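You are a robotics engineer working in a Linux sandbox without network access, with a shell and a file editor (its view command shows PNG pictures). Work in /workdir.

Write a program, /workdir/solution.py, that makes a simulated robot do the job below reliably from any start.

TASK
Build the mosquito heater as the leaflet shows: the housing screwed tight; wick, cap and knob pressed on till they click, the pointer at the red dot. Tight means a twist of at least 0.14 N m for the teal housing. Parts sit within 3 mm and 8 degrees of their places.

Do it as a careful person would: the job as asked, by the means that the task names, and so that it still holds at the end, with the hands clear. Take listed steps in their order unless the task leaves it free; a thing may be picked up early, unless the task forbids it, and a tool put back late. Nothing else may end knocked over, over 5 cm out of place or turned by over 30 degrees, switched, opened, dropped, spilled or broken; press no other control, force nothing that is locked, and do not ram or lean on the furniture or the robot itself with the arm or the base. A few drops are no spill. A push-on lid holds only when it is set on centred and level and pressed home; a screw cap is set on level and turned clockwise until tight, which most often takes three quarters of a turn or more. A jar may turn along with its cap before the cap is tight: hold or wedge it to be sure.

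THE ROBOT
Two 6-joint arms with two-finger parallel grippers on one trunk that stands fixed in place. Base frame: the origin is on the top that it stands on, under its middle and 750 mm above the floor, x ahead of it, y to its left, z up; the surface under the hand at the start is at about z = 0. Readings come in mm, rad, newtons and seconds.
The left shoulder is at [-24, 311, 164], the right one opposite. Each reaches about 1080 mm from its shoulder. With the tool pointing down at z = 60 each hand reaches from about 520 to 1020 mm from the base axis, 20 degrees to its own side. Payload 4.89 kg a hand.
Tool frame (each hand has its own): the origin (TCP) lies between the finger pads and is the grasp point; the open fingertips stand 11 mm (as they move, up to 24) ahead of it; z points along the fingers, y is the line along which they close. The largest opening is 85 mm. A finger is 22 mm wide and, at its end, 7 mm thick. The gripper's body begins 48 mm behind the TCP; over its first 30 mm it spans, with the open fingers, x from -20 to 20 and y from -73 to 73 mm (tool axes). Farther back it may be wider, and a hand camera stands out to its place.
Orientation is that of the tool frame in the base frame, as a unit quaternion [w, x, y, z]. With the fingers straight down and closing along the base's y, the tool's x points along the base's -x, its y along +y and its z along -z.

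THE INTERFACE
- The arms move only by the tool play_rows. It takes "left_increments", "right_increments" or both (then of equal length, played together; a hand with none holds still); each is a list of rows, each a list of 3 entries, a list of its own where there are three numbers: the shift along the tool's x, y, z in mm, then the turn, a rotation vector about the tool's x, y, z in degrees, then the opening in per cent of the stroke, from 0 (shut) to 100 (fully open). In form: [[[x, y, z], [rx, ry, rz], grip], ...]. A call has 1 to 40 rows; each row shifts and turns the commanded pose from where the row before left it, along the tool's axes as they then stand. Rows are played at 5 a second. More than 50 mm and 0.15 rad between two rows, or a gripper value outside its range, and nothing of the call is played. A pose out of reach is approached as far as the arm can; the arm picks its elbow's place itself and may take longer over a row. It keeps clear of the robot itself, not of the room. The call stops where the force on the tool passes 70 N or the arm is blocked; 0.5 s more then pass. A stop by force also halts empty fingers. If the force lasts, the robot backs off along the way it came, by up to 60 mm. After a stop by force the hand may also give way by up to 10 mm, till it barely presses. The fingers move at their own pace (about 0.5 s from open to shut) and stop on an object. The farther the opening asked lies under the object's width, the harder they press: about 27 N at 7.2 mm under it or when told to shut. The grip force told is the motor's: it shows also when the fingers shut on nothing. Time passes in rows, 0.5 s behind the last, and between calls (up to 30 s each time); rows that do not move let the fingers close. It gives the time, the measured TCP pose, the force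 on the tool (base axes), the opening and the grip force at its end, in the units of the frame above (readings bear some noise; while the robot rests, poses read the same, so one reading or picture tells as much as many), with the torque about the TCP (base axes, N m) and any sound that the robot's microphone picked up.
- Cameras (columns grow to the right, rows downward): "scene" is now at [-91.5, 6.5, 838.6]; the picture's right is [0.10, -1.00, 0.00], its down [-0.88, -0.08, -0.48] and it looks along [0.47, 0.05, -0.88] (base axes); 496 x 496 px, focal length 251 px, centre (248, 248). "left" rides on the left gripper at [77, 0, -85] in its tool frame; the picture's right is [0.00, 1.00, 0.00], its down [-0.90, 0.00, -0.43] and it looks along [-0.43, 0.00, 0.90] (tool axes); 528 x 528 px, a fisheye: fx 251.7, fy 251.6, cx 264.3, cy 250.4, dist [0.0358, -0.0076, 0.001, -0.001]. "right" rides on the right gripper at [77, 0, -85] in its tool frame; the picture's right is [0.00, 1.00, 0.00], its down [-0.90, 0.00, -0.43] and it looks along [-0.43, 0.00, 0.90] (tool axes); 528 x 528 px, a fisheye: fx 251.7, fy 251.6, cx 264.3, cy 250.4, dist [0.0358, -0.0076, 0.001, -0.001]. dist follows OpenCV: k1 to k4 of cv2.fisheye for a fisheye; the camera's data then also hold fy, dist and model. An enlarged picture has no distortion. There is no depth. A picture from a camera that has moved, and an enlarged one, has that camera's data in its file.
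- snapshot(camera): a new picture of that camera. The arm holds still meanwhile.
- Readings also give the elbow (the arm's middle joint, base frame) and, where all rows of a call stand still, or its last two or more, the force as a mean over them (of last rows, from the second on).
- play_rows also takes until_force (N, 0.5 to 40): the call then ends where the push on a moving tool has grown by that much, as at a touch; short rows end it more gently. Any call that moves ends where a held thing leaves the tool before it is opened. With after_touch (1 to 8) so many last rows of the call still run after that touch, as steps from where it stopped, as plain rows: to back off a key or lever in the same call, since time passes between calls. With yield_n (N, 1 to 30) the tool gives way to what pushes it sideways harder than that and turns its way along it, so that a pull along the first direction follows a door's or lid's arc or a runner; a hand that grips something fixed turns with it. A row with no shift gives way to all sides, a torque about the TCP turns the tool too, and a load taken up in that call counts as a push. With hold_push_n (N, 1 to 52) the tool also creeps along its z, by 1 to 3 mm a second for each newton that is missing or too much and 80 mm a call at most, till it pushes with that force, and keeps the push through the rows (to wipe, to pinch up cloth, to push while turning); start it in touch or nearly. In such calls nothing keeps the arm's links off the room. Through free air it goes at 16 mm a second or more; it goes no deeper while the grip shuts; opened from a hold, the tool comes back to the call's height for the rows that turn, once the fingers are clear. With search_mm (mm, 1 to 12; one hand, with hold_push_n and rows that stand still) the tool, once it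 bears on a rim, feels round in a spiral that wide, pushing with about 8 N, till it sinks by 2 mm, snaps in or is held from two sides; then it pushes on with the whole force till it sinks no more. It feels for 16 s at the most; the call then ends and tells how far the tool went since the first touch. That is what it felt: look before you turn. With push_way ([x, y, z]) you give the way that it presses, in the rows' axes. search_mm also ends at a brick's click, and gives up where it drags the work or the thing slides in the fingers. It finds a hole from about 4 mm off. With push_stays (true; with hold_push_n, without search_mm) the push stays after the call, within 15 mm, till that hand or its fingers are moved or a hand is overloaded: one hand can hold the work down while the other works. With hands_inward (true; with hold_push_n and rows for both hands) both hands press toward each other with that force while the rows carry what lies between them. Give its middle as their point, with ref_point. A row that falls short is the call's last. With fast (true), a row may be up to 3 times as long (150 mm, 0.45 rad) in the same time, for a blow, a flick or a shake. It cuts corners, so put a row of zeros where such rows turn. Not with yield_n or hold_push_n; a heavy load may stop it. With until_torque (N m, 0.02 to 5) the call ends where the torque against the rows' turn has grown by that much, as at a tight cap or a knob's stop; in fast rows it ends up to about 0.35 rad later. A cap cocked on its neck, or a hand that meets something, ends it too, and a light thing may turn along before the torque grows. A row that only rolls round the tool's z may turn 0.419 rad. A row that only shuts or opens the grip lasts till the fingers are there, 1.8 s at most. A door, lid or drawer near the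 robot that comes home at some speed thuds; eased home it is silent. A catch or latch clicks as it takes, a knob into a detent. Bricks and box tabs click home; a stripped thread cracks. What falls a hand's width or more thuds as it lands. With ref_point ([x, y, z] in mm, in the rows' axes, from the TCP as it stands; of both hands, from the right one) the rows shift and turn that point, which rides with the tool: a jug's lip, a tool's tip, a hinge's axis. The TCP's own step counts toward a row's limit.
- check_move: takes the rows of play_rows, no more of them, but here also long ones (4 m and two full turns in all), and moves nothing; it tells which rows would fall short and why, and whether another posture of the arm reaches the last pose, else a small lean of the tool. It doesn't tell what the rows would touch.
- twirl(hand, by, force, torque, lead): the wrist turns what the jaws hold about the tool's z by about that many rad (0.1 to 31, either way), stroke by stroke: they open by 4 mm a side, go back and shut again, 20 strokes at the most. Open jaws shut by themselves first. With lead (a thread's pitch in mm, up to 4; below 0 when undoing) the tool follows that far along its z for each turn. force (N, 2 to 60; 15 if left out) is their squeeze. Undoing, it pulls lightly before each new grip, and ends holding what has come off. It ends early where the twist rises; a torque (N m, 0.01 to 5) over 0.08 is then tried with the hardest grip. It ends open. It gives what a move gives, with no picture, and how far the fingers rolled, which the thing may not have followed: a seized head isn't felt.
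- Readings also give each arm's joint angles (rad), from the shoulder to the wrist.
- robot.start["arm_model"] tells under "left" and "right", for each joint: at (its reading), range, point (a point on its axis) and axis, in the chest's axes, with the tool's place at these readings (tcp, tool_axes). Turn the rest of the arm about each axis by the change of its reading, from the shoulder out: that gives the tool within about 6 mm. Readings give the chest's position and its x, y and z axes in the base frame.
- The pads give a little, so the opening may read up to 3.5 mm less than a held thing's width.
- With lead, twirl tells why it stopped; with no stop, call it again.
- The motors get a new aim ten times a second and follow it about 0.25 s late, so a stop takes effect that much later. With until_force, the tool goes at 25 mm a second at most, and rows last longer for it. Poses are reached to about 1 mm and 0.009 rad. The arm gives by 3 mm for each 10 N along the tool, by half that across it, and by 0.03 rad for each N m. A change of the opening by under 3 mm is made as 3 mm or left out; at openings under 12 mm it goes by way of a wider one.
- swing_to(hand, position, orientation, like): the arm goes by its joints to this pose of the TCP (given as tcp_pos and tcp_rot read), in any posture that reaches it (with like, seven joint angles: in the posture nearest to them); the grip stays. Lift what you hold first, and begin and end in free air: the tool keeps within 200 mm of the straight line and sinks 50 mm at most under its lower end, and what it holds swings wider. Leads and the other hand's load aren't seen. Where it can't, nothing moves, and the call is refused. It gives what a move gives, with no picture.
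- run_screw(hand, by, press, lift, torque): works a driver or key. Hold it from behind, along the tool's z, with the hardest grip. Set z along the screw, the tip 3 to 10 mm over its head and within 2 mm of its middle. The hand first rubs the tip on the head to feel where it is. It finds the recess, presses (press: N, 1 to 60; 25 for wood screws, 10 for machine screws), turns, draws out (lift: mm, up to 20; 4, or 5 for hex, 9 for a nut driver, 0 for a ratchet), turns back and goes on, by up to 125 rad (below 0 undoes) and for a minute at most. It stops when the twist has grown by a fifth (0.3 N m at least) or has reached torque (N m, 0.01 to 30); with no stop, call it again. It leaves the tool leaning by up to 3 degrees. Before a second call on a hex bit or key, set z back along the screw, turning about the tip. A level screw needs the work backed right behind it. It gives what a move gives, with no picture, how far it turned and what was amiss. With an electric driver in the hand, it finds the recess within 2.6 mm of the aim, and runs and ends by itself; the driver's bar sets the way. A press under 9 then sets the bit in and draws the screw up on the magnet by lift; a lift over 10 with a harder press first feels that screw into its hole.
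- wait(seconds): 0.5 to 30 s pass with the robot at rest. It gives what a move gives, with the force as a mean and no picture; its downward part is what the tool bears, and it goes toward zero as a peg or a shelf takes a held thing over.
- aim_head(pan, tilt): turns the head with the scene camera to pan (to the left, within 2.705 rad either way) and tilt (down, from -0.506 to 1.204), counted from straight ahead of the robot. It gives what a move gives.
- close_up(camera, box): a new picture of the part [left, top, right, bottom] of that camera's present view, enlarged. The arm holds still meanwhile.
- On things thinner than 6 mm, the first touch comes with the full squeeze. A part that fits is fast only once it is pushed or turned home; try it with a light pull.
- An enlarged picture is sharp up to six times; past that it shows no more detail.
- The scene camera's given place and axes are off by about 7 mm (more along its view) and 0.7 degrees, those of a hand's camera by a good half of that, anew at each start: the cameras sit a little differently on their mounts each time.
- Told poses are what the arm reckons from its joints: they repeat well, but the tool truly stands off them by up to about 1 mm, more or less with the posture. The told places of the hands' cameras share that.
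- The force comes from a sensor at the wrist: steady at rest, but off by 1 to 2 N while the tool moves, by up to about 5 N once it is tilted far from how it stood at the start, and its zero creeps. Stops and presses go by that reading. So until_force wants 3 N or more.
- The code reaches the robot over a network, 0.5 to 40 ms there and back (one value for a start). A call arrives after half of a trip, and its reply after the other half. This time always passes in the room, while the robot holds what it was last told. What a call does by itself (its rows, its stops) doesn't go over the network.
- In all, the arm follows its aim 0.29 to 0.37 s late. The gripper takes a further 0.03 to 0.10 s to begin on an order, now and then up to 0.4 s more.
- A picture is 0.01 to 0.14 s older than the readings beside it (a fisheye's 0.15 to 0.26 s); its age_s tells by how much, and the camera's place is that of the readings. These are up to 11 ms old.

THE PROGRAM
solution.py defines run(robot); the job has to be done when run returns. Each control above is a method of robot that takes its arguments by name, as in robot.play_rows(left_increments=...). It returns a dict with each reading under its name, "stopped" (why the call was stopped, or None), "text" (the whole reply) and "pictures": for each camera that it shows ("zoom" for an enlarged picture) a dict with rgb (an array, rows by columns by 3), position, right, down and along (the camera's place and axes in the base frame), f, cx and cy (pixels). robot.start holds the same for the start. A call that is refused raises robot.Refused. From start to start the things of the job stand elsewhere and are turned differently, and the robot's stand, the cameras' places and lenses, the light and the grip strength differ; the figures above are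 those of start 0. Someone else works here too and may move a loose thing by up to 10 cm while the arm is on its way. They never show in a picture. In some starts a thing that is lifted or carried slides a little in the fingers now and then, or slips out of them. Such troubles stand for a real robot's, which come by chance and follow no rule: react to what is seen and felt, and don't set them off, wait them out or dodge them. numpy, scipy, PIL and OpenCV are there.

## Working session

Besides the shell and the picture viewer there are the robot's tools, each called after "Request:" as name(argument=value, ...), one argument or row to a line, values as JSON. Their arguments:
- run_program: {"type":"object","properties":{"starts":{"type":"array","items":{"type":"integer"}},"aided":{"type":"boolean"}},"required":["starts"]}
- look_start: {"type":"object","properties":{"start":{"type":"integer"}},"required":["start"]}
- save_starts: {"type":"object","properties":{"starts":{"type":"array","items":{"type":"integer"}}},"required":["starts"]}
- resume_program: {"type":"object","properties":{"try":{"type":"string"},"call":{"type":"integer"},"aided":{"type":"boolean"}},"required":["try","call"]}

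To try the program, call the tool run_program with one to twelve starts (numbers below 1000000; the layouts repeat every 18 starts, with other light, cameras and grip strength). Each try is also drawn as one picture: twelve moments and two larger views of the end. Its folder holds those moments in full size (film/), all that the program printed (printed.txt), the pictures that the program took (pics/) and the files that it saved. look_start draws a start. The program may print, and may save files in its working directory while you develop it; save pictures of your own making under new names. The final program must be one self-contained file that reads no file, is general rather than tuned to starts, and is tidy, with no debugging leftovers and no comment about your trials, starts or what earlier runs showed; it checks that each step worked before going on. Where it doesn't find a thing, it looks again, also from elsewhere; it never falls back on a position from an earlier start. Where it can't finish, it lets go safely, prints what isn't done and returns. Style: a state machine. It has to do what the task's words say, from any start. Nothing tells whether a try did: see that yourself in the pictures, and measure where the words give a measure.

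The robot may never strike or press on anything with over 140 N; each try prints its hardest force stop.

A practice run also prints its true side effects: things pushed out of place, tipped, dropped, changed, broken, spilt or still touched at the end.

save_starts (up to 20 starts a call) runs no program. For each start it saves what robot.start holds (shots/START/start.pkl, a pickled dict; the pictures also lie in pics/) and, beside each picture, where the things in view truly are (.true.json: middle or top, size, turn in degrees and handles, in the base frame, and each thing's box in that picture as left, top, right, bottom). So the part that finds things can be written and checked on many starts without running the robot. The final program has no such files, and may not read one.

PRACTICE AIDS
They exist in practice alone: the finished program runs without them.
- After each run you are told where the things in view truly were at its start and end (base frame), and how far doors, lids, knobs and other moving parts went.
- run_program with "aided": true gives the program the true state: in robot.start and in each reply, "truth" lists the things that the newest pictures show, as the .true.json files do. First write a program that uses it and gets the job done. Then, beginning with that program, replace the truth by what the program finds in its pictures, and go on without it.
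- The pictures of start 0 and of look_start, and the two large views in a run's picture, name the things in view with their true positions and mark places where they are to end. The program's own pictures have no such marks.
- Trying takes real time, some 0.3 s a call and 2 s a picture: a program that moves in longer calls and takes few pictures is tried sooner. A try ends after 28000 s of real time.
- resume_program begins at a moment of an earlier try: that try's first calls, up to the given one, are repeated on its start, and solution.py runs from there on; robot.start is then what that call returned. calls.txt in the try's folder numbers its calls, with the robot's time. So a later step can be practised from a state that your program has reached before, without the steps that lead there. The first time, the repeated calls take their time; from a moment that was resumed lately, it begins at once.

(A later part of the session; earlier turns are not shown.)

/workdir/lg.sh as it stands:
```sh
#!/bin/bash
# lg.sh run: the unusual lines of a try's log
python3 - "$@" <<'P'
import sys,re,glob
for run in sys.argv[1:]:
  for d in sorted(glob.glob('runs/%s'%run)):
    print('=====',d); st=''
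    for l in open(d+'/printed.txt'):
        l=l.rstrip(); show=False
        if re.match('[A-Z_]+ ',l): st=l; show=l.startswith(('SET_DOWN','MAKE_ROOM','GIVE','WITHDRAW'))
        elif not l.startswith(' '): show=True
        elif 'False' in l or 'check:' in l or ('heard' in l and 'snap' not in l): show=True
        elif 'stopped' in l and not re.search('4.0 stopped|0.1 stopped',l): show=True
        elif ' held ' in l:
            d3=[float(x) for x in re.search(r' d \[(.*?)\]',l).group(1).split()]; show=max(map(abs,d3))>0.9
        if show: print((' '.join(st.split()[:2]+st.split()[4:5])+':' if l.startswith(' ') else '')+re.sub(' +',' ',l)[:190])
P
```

Request:
run_program(
  starts=[102,104,107,108,109,105,117,113],
)

```text
start 102: the program ran to its end; ended at 510 s after 286 calls; force stops 0; side effects: none; picture: runs/020_start102/film.png
truly, at the start (base frame, mm): heater foot middle [121.0, 15.0, 19.0], turned -90.0 degrees; yellow refill middle [28.0, 221.0, 33.0], turned -89.0 degrees; clay heating ring middle [61.0, -149.0, 13.0], turned -95.0 degrees; heat shield middle [55.0, -223.0, 14.0], turned -95.0 degrees; teal housing middle [103.0, 206.0, 42.0], turned -89.0 degrees; vented cap middle [135.0, -165.0, 20.0], turned -95.0 degrees; timer knob middle [128.0, -239.0, 13.0], turned -25.0 degrees; red t-shirt middle [552.0, 140.0, 23.0], its own corners (two of the hem, then the upper outer ends) [[636.0, 108.0, 7.0], [553.0, 95.0, 26.0], [521.0, 188.0, 6.0], [629.0, 24.0, 6.0]], the middle of its top edge [461.0, 146.0, 8.0], 25% lying open; laundry tray middle [560.0, -10.0, 20.0], turned -90.0 degrees; yellow long-sleeved t-shirt middle [565.0, -156.0, 24.0], its own corners (two of the hem, then the upper outer ends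) [[627.0, -116.0, 9.0], [631.0, -156.0, 6.0], [601.0, -235.0, 8.0], [488.0, -148.0, 6.0]], the middle of its top edge [589.0, -238.0, 6.0], 18% lying open; heater leaflet middle [310.0, -10.0, 133.0], turned -90.0 degrees; folded teal t-shirt middle [305.0, -598.0, 31.0], turned -89.0 degrees; heater parts tray middle [97.0, -192.0, 6.0], turned -95.0 degrees; folded teal t-shirt middle [314.0, -593.0, 10.0], turned -91.0 degrees
truly, at the end (base frame, mm): heater foot middle [122.0, 14.0, 19.0], turned -92.0 degrees; teal housing middle [123.0, 48.0, 62.0], turned -91.0 degrees; vented cap middle [123.0, 48.0, 110.0], turned -58.0 degrees; timer knob middle [120.0, -26.0, 32.0], turned -92.0 degrees; heater leaflet middle [310.0, -10.0, 133.0], turned -90.0 degrees; heater parts tray middle [97.0, -192.0, 6.0], turned -95.0 degrees; refill tray middle [68.0, 186.0, 27.0], turned -89.0 degrees
 241 t 438 cpu 87
  v69 held [-1.17 -0.1  25.4 ] d [-0.04 -0.01 -0.  ] tilt 0.2 s 0.68/1.00 at [  0.91   0.75 146.9 ]
  v70 foot True [121.61  48.47   0.  ] lean 0.0 hd -91.9/0.0 s 0.47/0.98
  v71 held [-1.17 -0.1  25.4 ] d [-0. -0.  0.] tilt 0.2 s 0.70/1.00 at [ -0.58  -0.47 124.8 ]
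  #248 l [123.7, 47.5, 121.7] F [-0.3, -1.2, 0.5] Tz -0.01 w 57.3 34.2 4.0 stopped in row 7 (left hand): touch
  lowered True [-0.2   0.04 96.3 ] hd -133.1
PRESS cap left call 248 t 449 cpu 90
  #249 l [123.6, 47.8, 120.6] F [-2.4, 1.3, 9.9] Tz 0.0 w 57.3 35.1 12 heard: snap
INSPECT cap left call 249 t 450 cpu 90
  v72 loose cap [121.59  48.82  94.78] lean 0.0 hd 178.1/0.0 s 0.77/1.00
FIND knob left call 253 t 455 cpu 90
  v73 find_tray [  96.18 -191.56    0.  ] lean 0.0 hd -4.6/0.0 s 0.69/1.00
  stock knob [ 127. -239.] 0.74
  v74 loose knob [ 127.4  -239.44    5.  ] lean 0.0 hd -114.9/0.0 s 0.81/0.96
  v74 loose knob [ 127.77 -238.89   21.  ] lean 180.0 hd 180.0/0.0 s 0.60/0.84
APPROACH knob left call 258 t 460 cpu 93
  hover True [ 127.4  -239.44   31.8   195.      0.  ] 352 105
  v75 loose knob [ 127.58 -239.08    5.  ] lean 0.0 hd -114.9/0.0 s 0.78/1.00
GRASP knob left call 262 t 472 cpu 94
CARRY knob left call 266 t 479 cpu 94
  v76 held [-0.39 -0.15 26.55] d [-0.38 -0.15 -0.45] tilt 0.1 s 0.74/1.00 at [-15.99 213.35  24.75]
  hover True [118.96 -25.05  54.05 127.78   0.13] 110 1
  v77 foot True [121.83  48.38   0.  ] lean 0.0 hd -92.0/0.0 s 0.64/0.87
INSERT knob left call 270 t 485 cpu 96
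  v78 held [-0.38 -0.15 26.55] d [ 0.01 -0.01 -0.  ] tilt 0.1 s 0.77/1.00 at [  0.61  -0.01 154.54]
  v79 dial [119.06 -25.5   24.  ] [121.69  48.45   0.  ] lean 0.0 hd -92.0/0.0 s 0.84/1.00
  v80 dial [119.18 -25.65  24.  ] [121.81  48.31   0.  ] lean 0.0 hd -92.0/0.0 s 0.75/1.00
  v81 held [-0.38 -0.14 26.55] d [-0.01  0.01  0.  ] tilt 0.1 s 0.78/1.00 at [ 0.42  0.03 68.75]
  #278 l [119.8, -26.1, 52.5] F [-0.6, -0.7, 1.7] Tz 0.01 w 27.5 36.1 4.0 stopped in row 10 (left hand): touch
  v82 held [-0.4  -0.15 26.55] d [-0.02 -0.01 -0.  ] tilt 0.0 s 0.73/1.00 at [-0.19 -0.07 25.95]
  lowered True [-0.19 -0.07 25.95] hd 0.1
PRESS knob left call 279 t 499 cpu 99
  #280 l [120.0, -26.3, 52.2] F [-1.5, 2.2, 11.6] Tz 0.01 w 27.5 35.7 12
  #281 l [119.9, -26.2, 51.0] F [-1.4, 3.5, 17.6] Tz 0.0 w 27.5 35.7 18 heard: snap
INSPECT knob left call 281 t 502 cpu 99
  v83 loose knob [119.07 -25.55  24.42] lean 0.0 hd 177.8/0.0 s 0.76/1.00
WITHDRAW knob left call 285 t 507 cpu 99
The heater is built.

start 104: the program ran to its end; ended at 483 s after 275 calls; force stops 0; side effects: none; picture: runs/020_start104/film.png
truly, at the start (base frame, mm): heater foot middle [139.0, 17.0, 19.0], turned -94.0 degrees; yellow refill middle [57.0, 263.0, 33.0], turned -93.0 degrees; clay heating ring middle [0.0, -170.0, 13.0], turned -92.0 degrees; heat shield middle [-3.0, -245.0, 14.0], turned -92.0 degrees; teal housing middle [131.0, 244.0, 42.0], turned -93.0 degrees; vented cap middle [75.0, -184.0, 20.0], turned -92.0 degrees; timer knob middle [72.0, -259.0, 13.0], turned -22.0 degrees; laundry tray middle [560.0, -10.0, 20.0], turned -90.0 degrees; red t-shirt middle [552.0, 140.0, 23.0], its own corners (two of the hem, then the upper outer ends) [[636.0, 108.0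, 7.0], [553.0, 95.0, 26.0], [521.0, 188.0, 6.0], [629.0, 24.0, 6.0]], the middle of its top edge [461.0, 146.0, 8.0], 25% lying open; yellow long-sleeved t-shirt middle [565.0, -156.0, 24.0], its own corners (two of the hem, then the upper outer ends) [[627.0, -116.0, 9.0], [631.0, -156.0, 6.0], [601.0, -235.0, 8.0], [488.0, -148.0, 6.0]], the middle of its top edge [589.0, -238.0, 6.0], 18% lying open; heater leaflet middle [310.0, -9.0, 133.0], turned -90.0 degrees; folded teal t-shirt middle [305.0, -598.0, 31.0], turned -89.0 degrees; folded teal t-shirt middle [314.0, -593.0, 10.0], turned -91.0 degrees
truly, at the end (base frame, mm): heater foot middle [138.0, 17.0, 19.0], turned -97.0 degrees; teal housing middle [142.0, 51.0, 62.0], turned -96.0 degrees; vented cap middle [142.0, 51.0, 110.0], turned -122.0 degrees; timer knob middle [133.0, -23.0, 32.0], turned -96.0 degrees; heater leaflet middle [310.0, -9.0, 133.0], turned -90.0 degrees; heater parts tray middle [39.0, -212.0, 6.0], turned -92.0 degrees; refill tray middle [95.0, 226.0, 27.0], turned -93.0 degrees
 s 0.68/0.96 at [ -0.44   0.05 125.6 ]
  #233 l [142.1, 50.6, 121.4] F [0.1, 0.6, 1.5] Tz 0.0 w 57.1 26.6 4.0 stopped in row 7 (left hand): touch
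  lowered True [-0.65  0.13 96.1 ] hd 156.8
PRESS cap left call 233 t 420 cpu 78
  #234 l [142.2, 50.4, 121.1] F [-0.9, 2.0, 11.4] Tz 0.0 w 57.1 26.8 12
  #235 l [141.8, 50.9, 119.7] F [-1.9, 4.2, 18.2] Tz 0.0 w 57.1 26.5 18 heard: snap
INSPECT cap left call 235 t 423 cpu 78
  v70 loose cap [142.83  51.35  94.88] lean 0.0 hd 173.4/0.0 s 0.74/1.00
FIND knob left call 239 t 428 cpu 79
  v71 find_tray [  40.26 -212.05    0.  ] lean 0.0 hd -2.4/0.0 s 0.69/1.00
  stock knob [  73. -259.] 0.69
  v72 loose knob [  73.5  -258.46    5.  ] lean 0.0 hd -112.3/0.0 s 0.79/1.00
  v72 loose knob [  74.33 -257.88   21.  ] lean 180.0 hd 180.0/0.0 s 0.60/0.91
APPROACH knob left call 244 t 433 cpu 81
  hover True [  73.5  -258.46   31.8   120.      0.  ] 264 94
  v73 loose knob [  73.52 -258.62    5.  ] lean 0.0 hd -113.1/0.0 s 0.79/1.00
GRASP knob left call 248 t 443 cpu 82
CARRY knob left call 252 t 450 cpu 82
  v74 held [-0.09 -0.18 26.8 ] d [-0.04 -0.18 -0.  ] tilt -0.9 s 0.76/1.00 at [ 32.75 241.86  24.8 ]
  hover True [133.51 -22.54  54.3   47.95  -0.91] 128 1
  v75 foot True [142.85  51.33   0.  ] lean 0.0 hd -96.8/0.0 s 0.60/0.85
INSERT knob left call 256 t 456 cpu 84
  v76 held [-0.11 -0.17 26.8 ] d [-0.02  0.01  0.  ] tilt -0.8 s 0.78/1.00 at [  1.25   0.16 155.7 ]
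  v77 dial [134.19 -22.18  24.  ] [142.89  51.3    0.  ] lean 0.0 hd -96.8/0.0 s 0.83/1.00
  v78 dial [133.78 -22.35  24.  ] [142.48  51.14   0.  ] lean 0.0 hd -96.8/0.0 s 0.79/1.00
  v79 held [-0.1  -0.18 26.8 ] d [ 0. -0.  0.] tilt -0.7 s 0.78/1.00 at [ 0.01 -1.09 67.2 ]
  #264 l [132.6, -23.0, 58.9] F [0.4, -0.6, 1.0] Tz 0.02 w 27.5 26.9 4.0 stopped in row 5 (left hand): touch
  #265 l [132.2, -22.6, 58.7] F [0.2, -0.6, 0.8] Tz 0.0 w 27.5 26.7 4.0 stopped in row 3 (left hand): touch
  #266 l [132.5, -22.9, 52.0] F [-0.3, 0.2, 7.6] Tz -0.01 w 27.5 26.5 8.0
  v80 held [-0.12 -0.15 26.8 ] d [-0.02  0.03 -0.  ] tilt -0.8 s 0.66/0.90 at [-0.14 -0.15 25.5 ]
  lowered True [-0.14 -0.15 25.5 ] hd -0.1
PRESS knob left call 268 t 473 cpu 87
  #269 l [132.6, -23.3, 51.9] F [-0.8, 0.9, 11.2] Tz 0.0 w 27.5 26.4 12
  #270 l [132.7, -23.1, 50.6] F [-1.2, 3.6, 16.9] Tz 0.03 w 27.5 27.1 18 heard: snap
INSPECT knob left call 270 t 477 cpu 87
  v81 loose knob [134.37 -22.16  24.45] lean 0.0 hd 173.7/0.0 s 0.81/1.00
WITHDRAW knob left call 274 t 481 cpu 87
The heater is built.

start 107: the program ran to its end; ended at 506 s after 279 calls; force stops 0; side effects: none; picture: runs/020_start107/film.png
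truly, at the start (base frame, mm): heater foot middle [120.0, -37.0, 19.0], turned -89.0 degrees; yellow refill middle [37.0, 207.0, 33.0], turned -91.0 degrees; clay heating ring middle [41.0, -168.0, 13.0], turned -92.0 degrees; heat shield middle [39.0, -243.0, 14.0], turned -92.0 degrees; wick middle [35.0, 132.0, 48.0], turned -91.0 degrees; teal housing middle [111.0, 191.0, 42.0], turned -91.0 degrees; vented cap middle [116.0, -180.0, 20.0], turned -92.0 degrees; timer knob middle [113.0, -255.0, 13.0], turned -22.0 degrees; heater leaflet middle [310.0, -10.0, 133.0], turned -90.0 degrees; folded teal t-shirt middle [305.0, -598.0, 31.0], turned -89.0 degrees; laundry tray middle [560.0, -10.0, 20.0], turned -90.0 degrees; folded teal t-shirt middle [314.0, -593.0, 10.0], turned -91.0 degrees; yellow long-sleeved t-shirt middle [565.0, -156.0, 24.0], its own corners (two of the hem, then the upper outer ends) [[627.0, -116.0, 9.0], [631.0, -156.0, 6.0], [601.0, -235.0, 8.0], [488.0, -148.0, 6.0]], the middle of its top edge [589.0, -238.0, 6.0], 18% lying open; red t-shirt middle [552.0, 140.0, 23.0], its own corners (two of the hem, then the upper outer ends) [[636.0, 108.0, 7.0], [553.0, 95.0, 26.0], [521.0, 188.0, 6.0], [629.0, 24.0, 6.0]], the middle of its top edge [461.0, 146.0, 8.0], 25% lying open
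truly, at the end (base frame, mm): heater foot middle [167.0, -11.0, 19.0], turned -95.0 degrees; yellow refill middle [170.0, 23.0, 52.0], turned -66.0 degrees; clay heating ring middle [170.0, 24.0, 107.0], turned -137.0 degrees; heat shield middle [170.0, 24.0, 108.0], turned -122.0 degrees; wick middle [170.0, 23.0, 74.0], turned -97.0 degrees; teal housing middle [170.0, 23.0, 62.0], turned -105.0 degrees; vented cap middle [170.0, 23.0, 110.0], turned -122.0 degrees; timer knob middle [164.0, -51.0, 32.0], turned -95.0 degrees; heater leaflet middle [310.0, -10.0, 133.0], turned -90.0 degrees; heater parts tray middle [80.0, -209.0, 6.0], turned -92.0 degrees; refill tray middle [76.0, 171.0, 27.0], turned -91.0 degrees
 cpu 93
  v69 held [-0.22  0.06 26.  ] d [-0.01  0.01  0.  ] tilt 0.2 s 0.70/0.99 at [  0.11  -0.56 146.4 ]
  v70 foot True [170.19  23.97   0.  ] lean 0.0 hd -95.0/0.0 s 0.46/0.98
  v71 held [-0.21  0.05 26.  ] d [ 0.01 -0.01  0.  ] tilt 0.2 s 0.68/1.00 at [  0.3   -0.15 125.  ]
  #241 l [169.6, 23.9, 122.3] F [0.1, 0.2, 0.3] Tz 0.0 w 57.2 35.0 4.0 stopped in row 7 (left hand): touch
  lowered True [ 0.52 -0.38 96.3 ] hd 155.1
PRESS cap left call 241 t 447 cpu 95
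  #242 l [169.9, 23.4, 120.7] F [-1.7, 2.5, 11.1] Tz 0.03 w 57.2 35.1 12 heard: snap
INSPECT cap left call 242 t 448 cpu 95
  v72 loose cap [169.86  23.96  94.78] lean 0.0 hd 175.0/0.0 s 0.78/1.00
FIND knob left call 246 t 453 cpu 95
  v73 find_tray [  80.05 -208.03    0.  ] lean 0.0 hd -2.1/0.0 s 0.68/1.00
  stock knob [ 113. -255.] 0.74
  v74 loose knob [ 113.48 -254.38    5.  ] lean 0.0 hd -112.1/0.0 s 0.81/0.99
  v74 loose knob [ 114.04 -253.7    21.  ] lean 180.0 hd 180.0/0.0 s 0.59/0.92
APPROACH knob left call 251 t 458 cpu 98
  hover True [ 113.48 -254.38   31.8   120.      0.  ] 241 95
  v75 loose knob [ 113.8  -254.69    5.  ] lean 0.0 hd -112.6/0.0 s 0.80/1.00
GRASP knob left call 255 t 469 cpu 100
CARRY knob left call 259 t 476 cpu 100
  v76 held [-0.24  0.01 26.5 ] d [ 0.38  0.01 -0.  ] tilt -0.1 s 0.73/1.00 at [ 32.47 208.14  25.1 ]
  hover True [163.88 -49.61  54.    47.57  -0.14] 83 1
  v77 foot True [170.42  24.02   0.  ] lean 0.0 hd -95.0/0.0 s 0.64/0.92
INSERT knob left call 263 t 482 cpu 102
  v78 held [-0.24  0.02 26.5 ] d [-0.    0.01  0.  ] tilt -0.1 s 0.75/1.00 at [  0.55   0.42 155.  ]
  v79 dial [164.   -49.92  24.  ] [170.41  23.8    0.  ] lean 0.0 hd -95.0/0.0 s 0.87/1.00
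  v80 dial [163.97 -49.89  24.  ] [170.38  23.83   0.  ] lean 0.0 hd -95.0/0.0 s 0.85/1.00
  v81 held [-0.18  0.   26.5 ] d [ 0.06 -0.02  0.  ] tilt 0.2 s 0.75/1.00 at [ 0.51  0.07 69.  ]
  #271 l [163.9, -50.1, 52.1] F [0.2, 0.2, 1.2] Tz -0.01 w 27.6 34.5 4.0 stopped in row 11 (left hand): touch
  v82 held [-0.23  0.05 26.5 ] d [-0.05  0.05 -0.  ] tilt -0.1 s 0.62/1.00 at [-0.27 -0.09 25.6 ]
  lowered True [-0.27 -0.09 25.6 ] hd -0.2
PRESS knob left call 272 t 496 cpu 104
  #273 l [164.1, -50.5, 51.9] F [-1.2, 2.6, 11.7] Tz 0.0 w 27.6 34.7 12
  #274 l [163.5, -50.2, 50.8] F [-1.7, 4.6, 15.3] Tz 0.02 w 27.6 34.9 18 heard: snap
INSPECT knob left call 274 t 499 cpu 104
  v83 loose knob [163.99 -50.    24.45] lean 0.0 hd 174.8/0.0 s 0.83/1.00
WITHDRAW knob left call 278 t 504 cpu 104
The heater is built.

start 108: the program ran to its end; ended at 517 s after 285 calls; force stops 0; side effects: none; picture: runs/020_start108/film.png
truly, at the start (base frame, mm): heater foot middle [118.0, -28.0, 19.0], turned -90.0 degrees; yellow refill middle [17.0, 225.0, 33.0], turned -92.0 degrees; clay heating ring middle [37.0, -183.0, 13.0], turned -91.0 degrees; heat shield middle [39.0, -240.0, 14.0], turned -176.0 degrees; teal housing middle [92.0, 207.0, 42.0], turned -92.0 degrees; vented cap middle [111.0, -194.0, 20.0], turned -91.0 degrees; timer knob middle [110.0, -269.0, 13.0], turned -21.0 degrees; folded teal t-shirt middle [305.0, -598.0, 31.0], turned -89.0 degrees; laundry tray middle [560.0, -10.0, 20.0], turned -90.0 degrees; folded teal t-shirt middle [313.0, -593.0, 10.0], turned -91.0 degrees; yellow long-sleeved t-shirt middle [565.0, -156.0, 24.0], its own corners (two of the hem, then the upper outer ends) [[627.0, -116.0, 9.0], [631.0, -157.0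, 6.0], [601.0, -235.0, 8.0], [488.0, -148.0, 6.0]], the middle of its top edge [589.0, -239.0, 6.0], 18% lying open; red t-shirt middle [552.0, 140.0, 23.0], its own corners (two of the hem, then the upper outer ends) [[636.0, 108.0, 7.0], [553.0, 95.0, 26.0], [521.0, 187.0, 6.0], [629.0, 24.0, 6.0]], the middle of its top edge [461.0, 146.0, 8.0], 25% lying open; heater leaflet middle [310.0, -10.0, 133.0], turned -90.0 degrees
truly, at the end (base frame, mm): heater foot middle [128.0, -26.0, 19.0], turned -102.0 degrees; teal housing middle [135.0, 8.0, 62.0], turned -111.0 degrees; vented cap middle [135.0, 8.0, 110.0], turned -123.0 degrees; timer knob middle [120.0, -65.0, 32.0], turned -102.0 degrees; heater leaflet middle [310.0, -10.0, 133.0], turned -90.0 degrees; heater parts tray middle [76.0, -223.0, 6.0], turned -91.0 degrees; refill tray middle [56.0, 188.0, 27.0], turned -92.0 degrees
 445 cpu 82
  v69 held [-0.34 -0.19 21.29] d [ 0.38  0.05 -4.01] tilt -0.4 s 0.62/0.95 at [ -1.07  -0.16 151.41]
  v70 foot True [135.72   8.56   0.  ] lean 0.0 hd -102.0/0.0 s 0.45/0.92
  v71 held [-0.3  -0.19 21.29] d [0.05 0.   0.  ] tilt -0.3 s 0.63/0.94 at [  0.75   0.42 125.61]
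  #247 l [135.7, 7.4, 117.5] F [-0.3, -0.3, 0.4] Tz 0.0 w 56.8 38.8 4.0 stopped in row 7 (left hand): touch
  lowered True [-0.29 -0.   96.21] hd 162.0
PRESS cap left call 247 t 456 cpu 85
  #248 l [135.2, 7.5, 116.6] F [-1.8, 2.2, 11.1] Tz 0.01 w 56.8 38.2 12 heard: snap
INSPECT cap left call 248 t 458 cpu 85
  v72 loose cap [135.34   8.7   95.1 ] lean 0.0 hd 168.0/0.0 s 0.72/0.99
FIND knob left call 252 t 463 cpu 85
  v73 find_tray [  75.76 -222.56    0.  ] lean 0.0 hd -1.0/0.0 s 0.71/1.00
  stock knob [ 110. -269.] 0.70
  v74 loose knob [ 110.15 -268.29    5.  ] lean 0.0 hd -110.9/0.0 s 0.78/0.99
  v74 loose knob [ 110.76 -267.7    21.  ] lean 180.0 hd 180.0/0.0 s 0.60/0.82
APPROACH knob left call 257 t 467 cpu 88
  hover True [ 110.15 -268.29   31.8   195.      0.  ] 336 90
  v75 loose knob [ 110.24 -268.32    5.  ] lean 0.0 hd -111.3/0.0 s 0.77/1.00
GRASP knob left call 261 t 480 cpu 89
CARRY knob left call 265 t 487 cpu 89
  v76 held [-0.72 -0.14 26.8 ] d [-0.5  -0.14 -0.  ] tilt -0.5 s 0.75/1.00 at [-33.   202.02  24.9 ]
  hover True [120.24 -63.32  54.31 113.61  -0.51] 86 1
  v77 foot True [135.29   8.68   0.  ] lean 0.0 hd -102.0/0.0 s 0.62/0.96
INSERT knob left call 269 t 492 cpu 91
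  v78 held [-0.78 -0.15 26.8 ] d [-0.06 -0.01 -0.  ] tilt -0.7 s 0.79/1.00 at [ -0.12   0.63 154.3 ]
  v79 dial [119.91 -63.69  24.  ] [135.24   8.71   0.  ] lean 0.0 hd -102.0/0.0 s 0.83/1.00
  v80 dial [119.73 -63.86  24.  ] [135.06   8.54   0.  ] lean 0.0 hd -102.0/0.0 s 0.70/0.98
  v81 held [-0.75 -0.15 26.8 ] d [0.04 0.   0.  ] tilt -0.5 s 0.78/1.00 at [-0.58 -0.67 68.29]
  #277 l [119.3, -64.6, 52.3] F [-0.3, -0.8, 0.5] Tz 0.0 w 27.6 38.9 4.0 stopped in row 10 (left hand): touch
  v82 held [-0.76 -0.16 26.8 ] d [-0.01 -0.01 -0.  ] tilt -0.6 s 0.73/0.98 at [-0.18  0.35 25.5 ]
  lowered True [-0.18  0.35 25.5 ] hd 0.2
PRESS knob left call 278 t 506 cpu 94
  #279 l [119.5, -65.2, 52.1] F [-1.2, -0.4, 10.2] Tz 0.0 w 27.6 38.9 12
  #280 l [119.3, -64.6, 51.3] F [-2.1, 2.9, 15.9] Tz -0.01 w 27.6 39.0 18 heard: snap
INSPECT knob left call 280 t 510 cpu 94
  v83 loose knob [119.63 -63.89  24.46] lean 0.0 hd 168.0/0.0 s 0.78/1.00
WITHDRAW knob left call 284 t 515 cpu 94
The heater is built.

start 109: the program ran to its end; ended at 501 s after 277 calls; force stops 0; side effects: none; picture: runs/020_start109/film.png
truly, at the start (base frame, mm): heater foot middle [130.0, 13.0, 19.0], turned -96.0 degrees; yellow refill middle [30.0, 251.0, 33.0], turned -104.0 degrees; clay heating ring middle [37.0, -157.0, 13.0], turned -93.0 degrees; heat shield middle [33.0, -232.0, 14.0], turned -93.0 degrees; wick middle [11.0, 178.0, 48.0], turned -104.0 degrees; teal housing middle [99.0, 218.0, 42.0], turned -104.0 degrees; vented cap middle [111.0, -171.0, 20.0], turned -93.0 degrees; timer knob middle [108.0, -246.0, 13.0], turned -23.0 degrees; red t-shirt middle [552.0, 140.0, 23.0], its own corners (two of the hem, then the upper outer ends) [[636.0, 108.0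, 7.0], [553.0, 95.0, 26.0], [521.0, 188.0, 6.0], [629.0, 24.0, 6.0]], the middle of its top edge [461.0, 146.0, 8.0], 25% lying open; laundry tray middle [560.0, -10.0, 20.0], turned -90.0 degrees; yellow long-sleeved t-shirt middle [565.0, -156.0, 24.0], its own corners (two of the hem, then the upper outer ends) [[627.0, -116.0, 9.0], [631.0, -156.0, 6.0], [601.0, -235.0, 8.0], [488.0, -148.0, 6.0]], the middle of its top edge [589.0, -238.0, 6.0], 18% lying open; heater leaflet middle [310.0, -10.0, 133.0], turned -90.0 degrees; folded teal t-shirt middle [305.0, -598.0, 31.0], turned -89.0 degrees; folded teal t-shirt middle [314.0, -593.0, 10.0], turned -91.0 degrees
truly, at the end (base frame, mm): heater foot middle [127.0, 14.0, 19.0], turned -104.0 degrees; teal housing middle [135.0, 47.0, 62.0], turned -112.0 degrees; vented cap middle [135.0, 47.0, 110.0], turned -123.0 degrees; timer knob middle [117.0, -25.0, 32.0], turned -104.0 degrees; heater leaflet middle [310.0, -10.0, 133.0], turned -90.0 degrees; heater parts tray middle [75.0, -199.0, 6.0], turned -93.0 degrees; refill tray middle [60.0, 207.0, 27.0], turned -104.0 degrees
0.01  0.   -0.  ] tilt -0.2 s 0.67/0.97 at [  0.27   0.38 125.5 ]
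  #238 l [135.0, 46.7, 121.7] F [0.1, -0.9, 1.6] Tz 0.0 w 56.7 24.4 4.0 stopped in row 7 (left hand): touch
  lowered True [-0.32  0.43 96.1 ] hd 164.4
PRESS cap left call 238 t 439 cpu 95
  #239 l [135.1, 46.5, 121.3] F [-1.3, 1.0, 11.5] Tz 0.0 w 56.7 24.1 12
  #240 l [135.0, 46.6, 120.2] F [-2.3, 3.5, 17.9] Tz -0.01 w 56.7 24.6 18 heard: snap
INSPECT cap left call 240 t 442 cpu 95
  #241 l [135.0, 46.6, 120.3] F [-0.6, 0.2, 5.0] Tz -0.01 w 56.7 24.5
  v70 loose cap [134.66  48.18  95.01] lean 0.0 hd 165.4/0.0 s 0.73/0.99
FIND knob left call 244 t 447 cpu 95
  v71 find_tray [  74.33 -197.67    0.  ] lean 0.0 hd -3.0/0.0 s 0.69/1.00
  stock knob [ 107. -245.] 0.63
  v72 loose knob [ 107.1  -244.44    5.  ] lean 0.0 hd -112.9/0.0 s 0.74/0.98
  v72 loose knob [ 106.48 -244.97   16.74] lean 177.5 hd 179.9/37.4 s 0.64/0.97
APPROACH knob left call 249 t 451 cpu 98
  hover True [ 108.64 -243.55   32.58  210.     -8.  ] 379 103
  v73 loose knob [ 107.76 -244.62    5.  ] lean 0.0 hd -113.1/0.0 s 0.74/0.98
GRASP knob left call 253 t 464 cpu 99
CARRY knob left call 257 t 471 cpu 99
  v74 held [-2.76 -0.09 27.59] d [-0.04 -0.09 -0.  ] tilt -8.1 s 0.77/1.00 at [-48.33 215.42  24.1 ]
  hover True [116.88 -24.25  55.2  129.24  -8.13] 134 1
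  v75 foot True [135.2  48.    0. ] lean 0.0 hd -104.6/0.0 s 0.60/0.87
INSERT knob left call 261 t 477 cpu 101
  v76 held [-2.8  -0.11 27.59] d [-0.03 -0.03 -0.  ] tilt -8.2 s 0.79/1.00 at [  0.61   0.44 154.5 ]
  v77 dial [116.49 -23.53  24.  ] [135.15  48.08   0.  ] lean 0.0 hd -104.6/0.0 s 0.80/0.98
  v78 dial [116.47 -23.89  24.  ] [135.13  47.72   0.  ] lean 0.0 hd -104.6/0.0 s 0.66/1.00
  v79 held [-2.81 -0.1  27.59] d [-0.01  0.02  0.  ] tilt -8.2 s 0.78/1.00 at [ 0.46  0.03 67.99]
  #269 l [117.8, -25.7, 53.2] F [-0.6, -0.7, 2.2] Tz -0.01 w 27.5 23.8 4.0 stopped in row 10 (left hand): touch
  v80 held [-2.81 -0.1  27.59] d [-0. -0.  0.] tilt -8.1 s 0.70/1.00 at [-0.54 -0.18 25.49]
  lowered True [-0.54 -0.18 25.49] hd -0.0
PRESS knob left call 270 t 491 cpu 104
  #271 l [118.0, -26.2, 53.0] F [-1.5, 0.8, 10.0] Tz -0.03 w 27.5 24.1 12
  #272 l [117.7, -26.1, 51.8] F [-3.8, 0.6, 15.2] Tz 0.01 w 27.5 23.9 18 heard: snap
INSPECT knob left call 272 t 494 cpu 104
  #273 l [117.6, -26.1, 51.8] F [-1.4, -0.1, 5.0] Tz -0.01 w 27.5 23.8
  v81 loose knob [116.56 -23.8   24.04] lean 0.0 hd 165.8/0.0 s 0.72/0.99
WITHDRAW knob left call 276 t 499 cpu 104
The heater is built.

start 105: the program ran to its end; ended at 497 s after 277 calls; force stops 0; side effects: none; picture: runs/020_start105/film.png
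truly, at the start (base frame, mm): heater foot middle [142.0, -22.0, 19.0], turned -91.0 degrees; yellow refill middle [12.0, 227.0, 33.0], turned -96.0 degrees; clay heating ring middle [13.0, -197.0, 13.0], turned -87.0 degrees; heat shield middle [18.0, -272.0, 14.0], turned -87.0 degrees; teal housing middle [85.0, 204.0, 42.0], turned -96.0 degrees; vented cap middle [89.0, -203.0, 20.0], turned -87.0 degrees; timer knob middle [93.0, -278.0, 13.0], turned -17.0 degrees; heater leaflet middle [310.0, -10.0, 133.0], turned -90.0 degrees; folded teal t-shirt middle [305.0, -598.0, 31.0], turned -89.0 degrees; folded teal t-shirt middle [314.0, -593.0, 10.0], turned -91.0 degrees; yellow long-sleeved t-shirt middle [565.0, -156.0, 24.0], its own corners (two of the hem, then the upper outer ends) [[627.0, -116.0, 9.0], [631.0, -156.0, 6.0], [601.0, -235.0, 8.0], [488.0, -148.0, 6.0]], the middle of its top edge [589.0, -238.0, 6.0], 18% lying open; laundry tray middle [560.0, -10.0, 20.0], turned -90.0 degrees; red t-shirt middle [552.0, 140.0, 23.0], its own corners (two of the hem, then the upper outer ends) [[636.0, 108.0, 7.0], [553.0, 95.0, 26.0], [521.0, 188.0, 6.0], [629.0, 24.0, 6.0]], the middle of its top edge [461.0, 146.0, 8.0], 25% lying open
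truly, at the end (base frame, mm): heater foot middle [142.0, -22.0, 19.0], turned -91.0 degrees; yellow refill middle [143.0, 13.0, 52.0], turned -106.0 degrees; clay heating ring middle [143.0, 12.0, 107.0], turned -42.0 degrees; heat shield middle [143.0, 12.0, 108.0], turned 136.0 degrees; teal housing middle [143.0, 12.0, 62.0], turned -98.0 degrees; vented cap middle [143.0, 12.0, 110.0], turned -57.0 degrees; timer knob middle [141.0, -62.0, 32.0], turned -92.0 degrees; heater leaflet middle [310.0, -10.0, 133.0], turned -90.0 degrees; heater parts tray middle [56.0, -235.0, 6.0], turned -87.0 degrees; refill tray middle [48.0, 188.0, 27.0], turned -96.0 degrees
 232 t 426 cpu 80
  v67 held [ 0.01 -0.29 26.27] d [-0.06  0.    0.  ] tilt 0.0 s 0.66/1.00 at [  0.29   0.48 146.52]
  v68 foot True [141.85  13.1    0.  ] lean 0.0 hd -91.2/0.0 s 0.45/0.95
  v69 held [ 0.02 -0.29 26.27] d [ 0.01  0.   -0.  ] tilt 0.0 s 0.67/1.00 at [  0.32  -0.15 125.12]
  #239 l [142.2, 12.5, 121.8] F [-0.1, 0.1, 0.7] Tz 0.03 w 56.8 36.4 4.0 stopped in row 7 (left hand): touch
  lowered True [ 0.32 -0.25 95.52] hd -148.8
PRESS cap left call 239 t 437 cpu 83
  #240 l [142.4, 12.4, 120.6] F [-0.6, 2.7, 9.0] Tz 0.04 w 56.8 36.1 12 heard: snap
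INSPECT cap left call 240 t 439 cpu 83
  v70 loose cap [141.45  13.35  94.34] lean 0.0 hd 178.8/0.0 s 0.71/0.99
FIND knob left call 244 t 444 cpu 83
  v71 find_tray [  54.41 -234.11    0.  ] lean 0.0 hd 3.3/0.0 s 0.68/1.00
  stock knob [  92. -277.] 0.74
  v72 loose knob [  91.86 -277.17    5.  ] lean 0.0 hd -106.6/0.0 s 0.79/0.99
  v72 loose knob [  91.35 -277.86   17.05] lean 180.0 hd 180.0/0.0 s 0.66/1.00
APPROACH knob left call 249 t 448 cpu 85
  hover True [  91.86 -277.17   31.8   120.      0.  ] 255 53
  v73 loose knob [  92.2  -276.73    5.  ] lean 0.0 hd -107.2/0.0 s 0.79/1.00
GRASP knob left call 253 t 458 cpu 86
CARRY knob left call 257 t 466 cpu 86
  v74 held [-0.61 -0.29 26.4 ] d [ 0.04 -0.29  0.  ] tilt 0.2 s 0.77/1.00 at [ 43.4 217.5  25.1]
  hover True [141.   -60.59  53.9   45.12   0.19] 85 1
  v75 foot True [141.68  13.04   0.  ] lean 0.0 hd -91.0/0.0 s 0.59/0.88
INSERT knob left call 261 t 472 cpu 89
  v76 held [-0.57 -0.31 26.4 ] d [ 0.04 -0.02  0.  ] tilt 0.2 s 0.77/1.00 at [ -0.22  -0.05 154.3 ]
  v77 dial [140.35 -61.05  24.  ] [141.63  12.93   0.  ] lean 0.0 hd -91.0/0.0 s 0.85/1.00
  v78 dial [140.36 -60.99  24.  ] [141.65  13.     0.  ] lean 0.0 hd -91.0/0.0 s 0.78/1.00
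  v79 held [-0.91 -0.33 26.8 ] d [-0.34 -0.02  0.4 ] tilt 0.2 s 0.76/1.00 at [-0.11  0.44 68.11]
  #269 l [142.0, -61.4, 52.0] F [-0.7, 0.0, 0.9] Tz 0.02 w 27.9 37.1 4.0 stopped in row 11 (left hand): touch
  v80 held [-0.9  -0.32 26.79] d [ 0.01  0.   -0.  ] tilt 0.1 s 0.71/0.95 at [-0.12  0.24 25.21]
  lowered True [-0.12  0.24 25.21] hd -0.2
PRESS knob left call 270 t 486 cpu 91
  #271 l [142.0, -61.5, 51.6] F [-1.9, 2.7, 11.5] Tz 0.01 w 27.9 37.3 12
  #272 l [141.9, -61.2, 50.6] F [-3.0, 5.3, 16.9] Tz 0.03 w 27.9 36.8 18 heard: snap
INSPECT knob left call 272 t 490 cpu 91
  v81 loose knob [140.22 -61.3   23.77] lean 0.0 hd 178.0/0.0 s 0.81/1.00
WITHDRAW knob left call 276 t 494 cpu 92
The heater is built.

start 117: the program ran to its end; ended at 495 s after 275 calls; force stops 0; side effects: none; picture: runs/020_start117/film.png
truly, at the start (base frame, mm): heater foot middle [126.0, -18.0, 19.0], turned -100.0 degrees; yellow refill middle [33.0, 243.0, 33.0], turned -103.0 degrees; clay heating ring middle [35.0, -156.0, 13.0], turned -88.0 degrees; heat shield middle [11.0, -216.0, 14.0], turned -12.0 degrees; teal housing middle [102.0, 212.0, 42.0], turned -103.0 degrees; vented cap middle [110.0, -164.0, 20.0], turned -88.0 degrees; timer knob middle [113.0, -239.0, 13.0], turned -18.0 degrees; laundry tray middle [560.0, -10.0, 20.0], turned -90.0 degrees; red t-shirt middle [552.0, 140.0, 23.0], its own corners (two of the hem, then the upper outer ends) [[636.0, 108.0, 7.0], [553.0, 95.0, 26.0], [521.0, 188.0, 6.0], [629.0, 24.0, 6.0]], the middle of its top edge [461.0, 146.0, 8.0], 25% lying open; yellow long-sleeved t-shirt middle [565.0, -156.0, 24.0], its own corners (two of the hem, then the upper outer ends) [[627.0, -116.0,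 9.0], [631.0, -156.0, 6.0], [601.0, -235.0, 8.0], [488.0, -148.0, 6.0]], the middle of its top edge [589.0, -238.0, 6.0], 18% lying open; heater leaflet middle [310.0, -10.0, 133.0], turned -90.0 degrees; folded teal t-shirt middle [305.0, -598.0, 31.0], turned -89.0 degrees; folded teal t-shirt middle [314.0, -593.0, 10.0], turned -91.0 degrees
truly, at the end (base frame, mm): heater foot middle [124.0, -17.0, 19.0], turned -101.0 degrees; teal housing middle [131.0, 17.0, 62.0], turned -104.0 degrees; vented cap middle [131.0, 17.0, 110.0], turned -57.0 degrees; timer knob middle [116.0, -56.0, 32.0], turned -105.0 degrees; heater leaflet middle [310.0, -10.0, 133.0], turned -90.0 degrees; heater parts tray middle [76.0, -195.0, 6.0], turned -88.0 degrees; refill tray middle [64.0, 200.0, 27.0], turned -103.0 degrees
0.3, 1.1] Tz 0.01 w 57.1 31.5 4.0 stopped in row 8 (left hand): touch
  lowered True [-0.49  0.08 96.54] hd -138.5
PRESS cap left call 232 t 429 cpu 79
  #233 l [130.5, 16.9, 120.4] F [-3.6, 0.0, 11.7] Tz 0.0 w 57.1 31.6 12 heard: snap
INSPECT cap left call 233 t 430 cpu 79
  v70 loose cap [130.18  17.5   95.49] lean 0.0 hd 168.6/0.0 s 0.74/1.00
FIND knob left call 237 t 435 cpu 79
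  v71 find_tray [  75.53 -194.12    0.  ] lean 0.0 hd 2.0/0.0 s 0.68/0.99
  stock knob [ 112. -238.] 0.71
  v72 loose knob [ 112.35 -238.18    5.  ] lean 0.0 hd -107.8/0.0 s 0.79/0.96
  v72 loose knob [ 111.9  -238.51   16.83] lean 180.0 hd 180.0/0.0 s 0.62/0.96
APPROACH knob left call 242 t 440 cpu 81
  hover True [ 112.35 -238.18   31.8     0.      0.  ] 333 105
  v73 loose knob [ 111.96 -238.22    5.  ] lean 0.0 hd -107.2/0.0 s 0.78/1.00
GRASP knob left call 246 t 447 cpu 83
CARRY knob left call 250 t 454 cpu 83
  v74 held [ 0.21  0.11 27.4 ] d [0.4  0.11 0.  ] tilt -0.0 s 0.77/1.00 at [-33.21 180.27  24.2 ]
  hover True [115.31 -55.06  54.9  276.59  -0.02] 90 1
  v75 foot True [129.96  17.38   0.  ] lean 0.0 hd -101.9/0.0 s 0.49/0.92
INSERT knob left call 255 t 466 cpu 85
  v76 held [ 0.08  0.13 27.4 ] d [-0.12  0.03  0.  ] tilt -0.5 s 0.76/1.00 at [ -0.75  -0.48 155.2 ]
  v77 dial [114.8  -55.01  24.  ] [130.01  17.41   0.  ] lean 0.0 hd -101.9/0.0 s 0.81/1.00
  v78 dial [114.9  -54.97  24.  ] [130.11  17.45   0.  ] lean 0.0 hd -101.9/0.0 s 0.68/0.96
  v79 held [ 0.07  0.13 27.4 ] d [-0.01 -0.01  0.  ] tilt -0.5 s 0.75/1.00 at [-0.64  0.14 68.1 ]
  #263 l [115.9, -55.5, 60.0] F [-0.9, 1.0, 0.9] Tz 0.03 w 26.7 32.1 4.0 stopped in row 5 (left hand): touch
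  #264 l [115.6, -55.3, 59.7] F [-0.5, 0.1, 0.6] Tz 0.0 w 26.7 32.2 4.0 stopped in row 3 (left hand): touch
  #265 l [116.4, -55.6, 52.8] F [-1.2, 0.8, 3.2] Tz 0.03 w 26.7 31.6 8.0
  v80 held [ 0.58  0.11 26.8 ] d [ 0.51 -0.01 -0.6 ] tilt -0.5 s 0.68/0.97 at [-0.74  1.13 26.11]
  lowered True [-0.74  1.13 26.11] hd -0.3
PRESS knob left call 267 t 483 cpu 87
  #268 l [116.4, -55.7, 52.5] F [-2.0, 3.4, 11.3] Tz 0.02 w 26.7 32.1 12
  #269 l [116.7, -56.2, 51.8] F [-2.8, 3.8, 17.0] Tz 0.02 w 26.7 31.7 18
  #270 l [116.2, -55.9, 50.8] F [-3.0, 5.5, 22.3] Tz 0.05 w 26.7 32.1 24 heard: snap
INSPECT knob left call 270 t 488 cpu 87
  #271 l [116.2, -55.9, 50.8] F [-1.2, 1.6, 7.2] Tz 0.04 w 26.7 31.4
  v81 loose knob [115.31 -55.73  24.86] lean 0.0 hd 165.4/0.0 s 0.75/1.00
WITHDRAW knob left call 274 t 493 cpu 87
The heater is built.

start 113: the program ran to its end; ended at 609 s after 352 calls; force stops 0; side effects: none; picture: runs/020_start113/film.png
truly, at the start (base frame, mm): heater foot middle [113.0, -7.0, 19.0], turned -89.0 degrees; yellow refill middle [28.0, 239.0, 33.0], turned -92.0 degrees; clay heating ring middle [5.0, -199.0, 13.0], turned -83.0 degrees; heat shield middle [14.0, -274.0, 14.0], turned -83.0 degrees; wick middle [26.0, 164.0, 48.0], turned -92.0 degrees; teal housing middle [102.0, 222.0, 42.0], turned -92.0 degrees; vented cap middle [81.0, -200.0, 20.0], turned -83.0 degrees; timer knob middle [89.0, -275.0, 13.0], turned -13.0 degrees; heater leaflet middle [308.0, -2.0, 133.0], turned -90.0 degrees; yellow long-sleeved t-shirt middle [565.0, -156.0, 24.0], its own corners (two of the hem, then the upper outer ends) [[627.0, -116.0, 9.0], [631.0, -156.0, 6.0], [601.0, -235.0, 8.0], [488.0, -148.0, 6.0]], the middle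 of its top edge [589.0, -238.0, 6.0], 18% lying open; laundry tray middle [560.0, -10.0, 20.0], turned -90.0 degrees; red t-shirt middle [552.0, 140.0, 23.0], its own corners (two of the hem, then the upper outer ends) [[636.0, 108.0, 7.0], [553.0, 95.0, 26.0], [521.0, 188.0, 6.0], [629.0, 24.0, 6.0]], the middle of its top edge [461.0, 146.0, 8.0], 25% lying open; heater parts tray middle [49.0, -234.0, 6.0], turned -83.0 degrees; folded teal t-shirt middle [305.0, -598.0, 31.0], turned -89.0 degrees; folded teal t-shirt middle [314.0, -593.0, 10.0], turned -91.0 degrees
truly, at the end (base frame, mm): heater foot middle [134.0, -5.0, 19.0], turned -92.0 degrees; clay heating ring middle [135.0, 29.0, 107.0], turned -54.0 degrees; teal housing middle [135.0, 29.0, 62.0], turned -97.0 degrees; vented cap middle [135.0, 29.0, 110.0], turned -128.0 degrees; timer knob middle [133.0, -45.0, 32.0], turned -91.0 degrees; heater leaflet middle [308.0, -2.0, 133.0], turned -90.0 degrees; heater parts tray middle [49.0, -234.0, 6.0], turned -83.0 degrees; refill tray middle [67.0, 203.0, 27.0], turned -92.0 degrees
True [133.74  28.17   0.  ] lean 0.0 hd -91.9/0.0 s 0.63/0.91
INSERT knob left call 309 t 537 cpu 98
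  v92 held [ 0.03 -0.26 22.64] d [-0.05 -0.01 -0.  ] tilt -0.0 s 0.77/1.00 at [ -0.19   0.81 154.26]
knob, insert: there is no room to put it on as it is held
RECOVER knob left call 310 t 537 cpu 98
SET_DOWN knob left call 311 t 541 cpu 98
  hover True [  23.43 -237.88   31.8     0.     -0.  ] 144 233
  #314 l [24.5, -237.8, 28.9] F [-0.4, 0.5, 1.5] Tz 0.0 w 27.4 25.0 4.0 stopped in row 17 (left hand): touch
RECOVER knob left call 316 t 554 cpu 99
FIND knob left call 318 t 557 cpu 99
  v93 find_tray [  47.59 -234.43    0.  ] lean 0.0 hd 6.3/0.0 s 0.69/1.00
  stock knob [  24. -238.] 0.75
  v94 loose knob [  24.37 -238.5     5.  ] lean 0.0 hd 150.9/0.0 s 0.82/1.00
  v94 loose knob [  25.47 -238.3    21.  ] lean 180.0 hd 180.0/0.0 s 0.60/0.85
APPROACH knob left call 323 t 562 cpu 101
  hover True [  24.37 -238.5    31.8    90.      0.  ] 237 105
  v95 loose knob [  24.19 -238.51    5.  ] lean 0.0 hd 150.9/0.0 s 0.77/1.00
GRASP knob left call 327 t 570 cpu 102
CARRY knob left call 331 t 578 cpu 102
  v96 held [ 0.06 -0.27 26.6 ] d [-0.15 -0.27 -0.  ] tilt -0.1 s 0.74/1.00 at [101.18 196.09  25.  ]
  hover True [131.54 -45.77  54.1  117.26  -0.12] 88 1
  v97 foot True [133.66  27.7    0.  ] lean 0.0 hd -92.2/0.0 s 0.67/0.93
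INSERT knob left call 335 t 583 cpu 104
  v98 held [ 0.06 -0.27 26.6 ] d [-0.01 -0.    0.  ] tilt -0.2 s 0.79/1.00 at [ -0.61  -0.93 154.8 ]
  v99 dial [130.9  -46.03  24.  ] [133.69  27.91   0.  ] lean 0.0 hd -92.2/0.0 s 0.85/1.00
  v100 dial [131.22 -45.93  24.  ] [134.01  28.01   0.  ] lean 0.0 hd -92.2/0.0 s 0.78/1.00
  v101 held [ 0.04 -0.27 26.6 ] d [-0.01  0.    0.  ] tilt -0.2 s 0.79/1.00 at [-0.27  0.04 68.8 ]
  #343 l [132.9, -45.4, 58.4] F [-0.4, 0.3, 0.0] Tz 0.01 w 27.0 26.3 4.0 stopped in row 6 (left hand): touch
  #344 l [132.9, -45.1, 52.1] F [-0.4, 0.6, 0.8] Tz 0.02 w 27.0 26.4 4.0 stopped in row 7 (left hand): touch
  v102 held [ 0.08 -0.24 26.6 ] d [ 0.04  0.02 -0.  ] tilt -0.1 s 0.75/0.98 at [-0.12 -0.51 25.5 ]
  lowered True [-0.12 -0.51 25.5 ] hd 0.0
PRESS knob left call 345 t 598 cpu 107
  #346 l [133.1, -45.8, 52.0] F [-1.4, 2.6, 11.0] Tz 0.02 w 27.0 26.9 12
  #347 l [132.7, -45.6, 50.6] F [-1.5, 2.3, 15.7] Tz -0.02 w 27.0 26.7 18 heard: snap
INSPECT knob left call 347 t 602 cpu 107
  v103 loose knob [130.87 -45.64  24.36] lean 0.0 hd 178.7/0.0 s 0.82/1.00
WITHDRAW knob left call 351 t 606 cpu 107
The heater is built.
```

```bash
cd /workdir; ./lg.sh '020*'
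```

```text
===== runs/020_start102
WITHDRAW knob left call 285 t 507 cpu 99
The heater is built.
===== runs/020_start104
WITHDRAW knob left call 274 t 481 cpu 87
The heater is built.
===== runs/020_start105
CARRY housing 92: v30 held [ 0.5 0.11 74.41] d [0.33 0.11 9.01] tilt 0.1 s 0.52/0.90 at [ 64.04 -189.57 15.09]
APPROACH shield 187: #189 check: 6 left hand would fall short: row 6 (row 6: the arm would meet the robot's body; short by 5.0 mm and 0.0 rad; no clear posture reaches the last pose fro
APPROACH shield 187: #190 check: 7 left hand would fall short: row 7 (row 7: the arm would meet the robot's body; short by 5.0 mm and 0.0 rad; no clear posture reaches the last pose fro
APPROACH shield 187: #191 check: 8 left hand would fall short: row 8 (row 8: the arm would meet the robot's body; short by 5.0 mm and 0.0 rad; no clear posture reaches the last pose fro
APPROACH shield 187: #192 check: 6 left hand would fall short: row 6 (row 6: the arm would meet the robot's body; short by 19.0 mm and 0.0 rad; no clear posture reaches the last pose fr
APPROACH shield 187: #193 check: 7 left hand would fall short: row 7 (row 7: the arm would meet the robot's body; short by 19.0 mm and 0.0 rad; no clear posture reaches the last pose fr
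APPROACH shield 187: #194 check: 8 left hand would fall short: row 8 (row 8: the arm would meet the robot's body; short by 19.0 mm and 0.0 rad; no clear posture reaches the last pose fr
WITHDRAW knob left call 276 t 494 cpu 92
The heater is built.
===== runs/020_start107
MAKE_ROOM refill right call 22 t 40 cpu 11
MAKE_ROOM refill 22: v10 foot False [168.68 20.99 0. ] lean 0.0 hd -89.6/0.0 s 0.69/0.86
refill, make_room: the foot is not where it was seen
CARRY wick 70: v23 held [ 8.59 0.12 81.89] d [-0.98 0.12 0.73] tilt 8.0 s 0.48/0.89 at [ 133.06 -109.79 67.21]
WITHDRAW knob left call 278 t 504 cpu 104
The heater is built.
===== runs/020_start108
MAKE_ROOM refill right call 22 t 43 cpu 12
INSERT cap 240: v69 held [-0.34 -0.19 21.29] d [ 0.38 0.05 -4.01] tilt -0.4 s 0.62/0.95 at [ -1.07 -0.16 151.41]
WITHDRAW knob left call 284 t 515 cpu 94
The heater is built.
===== runs/020_start109
WITHDRAW knob left call 276 t 499 cpu 104
The heater is built.
===== runs/020_start113
MAKE_ROOM refill right call 22 t 41 cpu 11
APPROACH shield 200: #202 check: 6 left hand would fall short: row 6 (row 6: the arm would meet the robot's body; short by 16.0 mm and 0.0 rad; no clear posture reaches the last pose fr
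APPROACH shield 200: #203 check: 7 left hand would fall short: row 7 (row 7: the arm would meet the robot's body; short by 16.0 mm and 0.0 rad; no clear posture reaches the last pose fr
APPROACH shield 200: #204 check: 8 left hand would fall short: row 8 (row 8: the arm would meet the robot's body; short by 15.0 mm and 0.0 rad; no clear posture reaches the last pose fr
knob, press: it doesn't click
CARRY knob 286: v83 held [ 0.09 -0.26 22.64] d [-0.04 -0.01 -3.56] tilt 0.1 s 0.71/0.95 at [ 0.15 0.37 42.26]
knob, press: it doesn't click
knob, insert: there is no room to put it on as it is held
SET_DOWN knob left call 311 t 541 cpu 98
WITHDRAW knob left call 351 t 606 cpu 107
The heater is built.
===== runs/020_start117
WITHDRAW knob left call 274 t 493 cpu 87
The heater is built.
```

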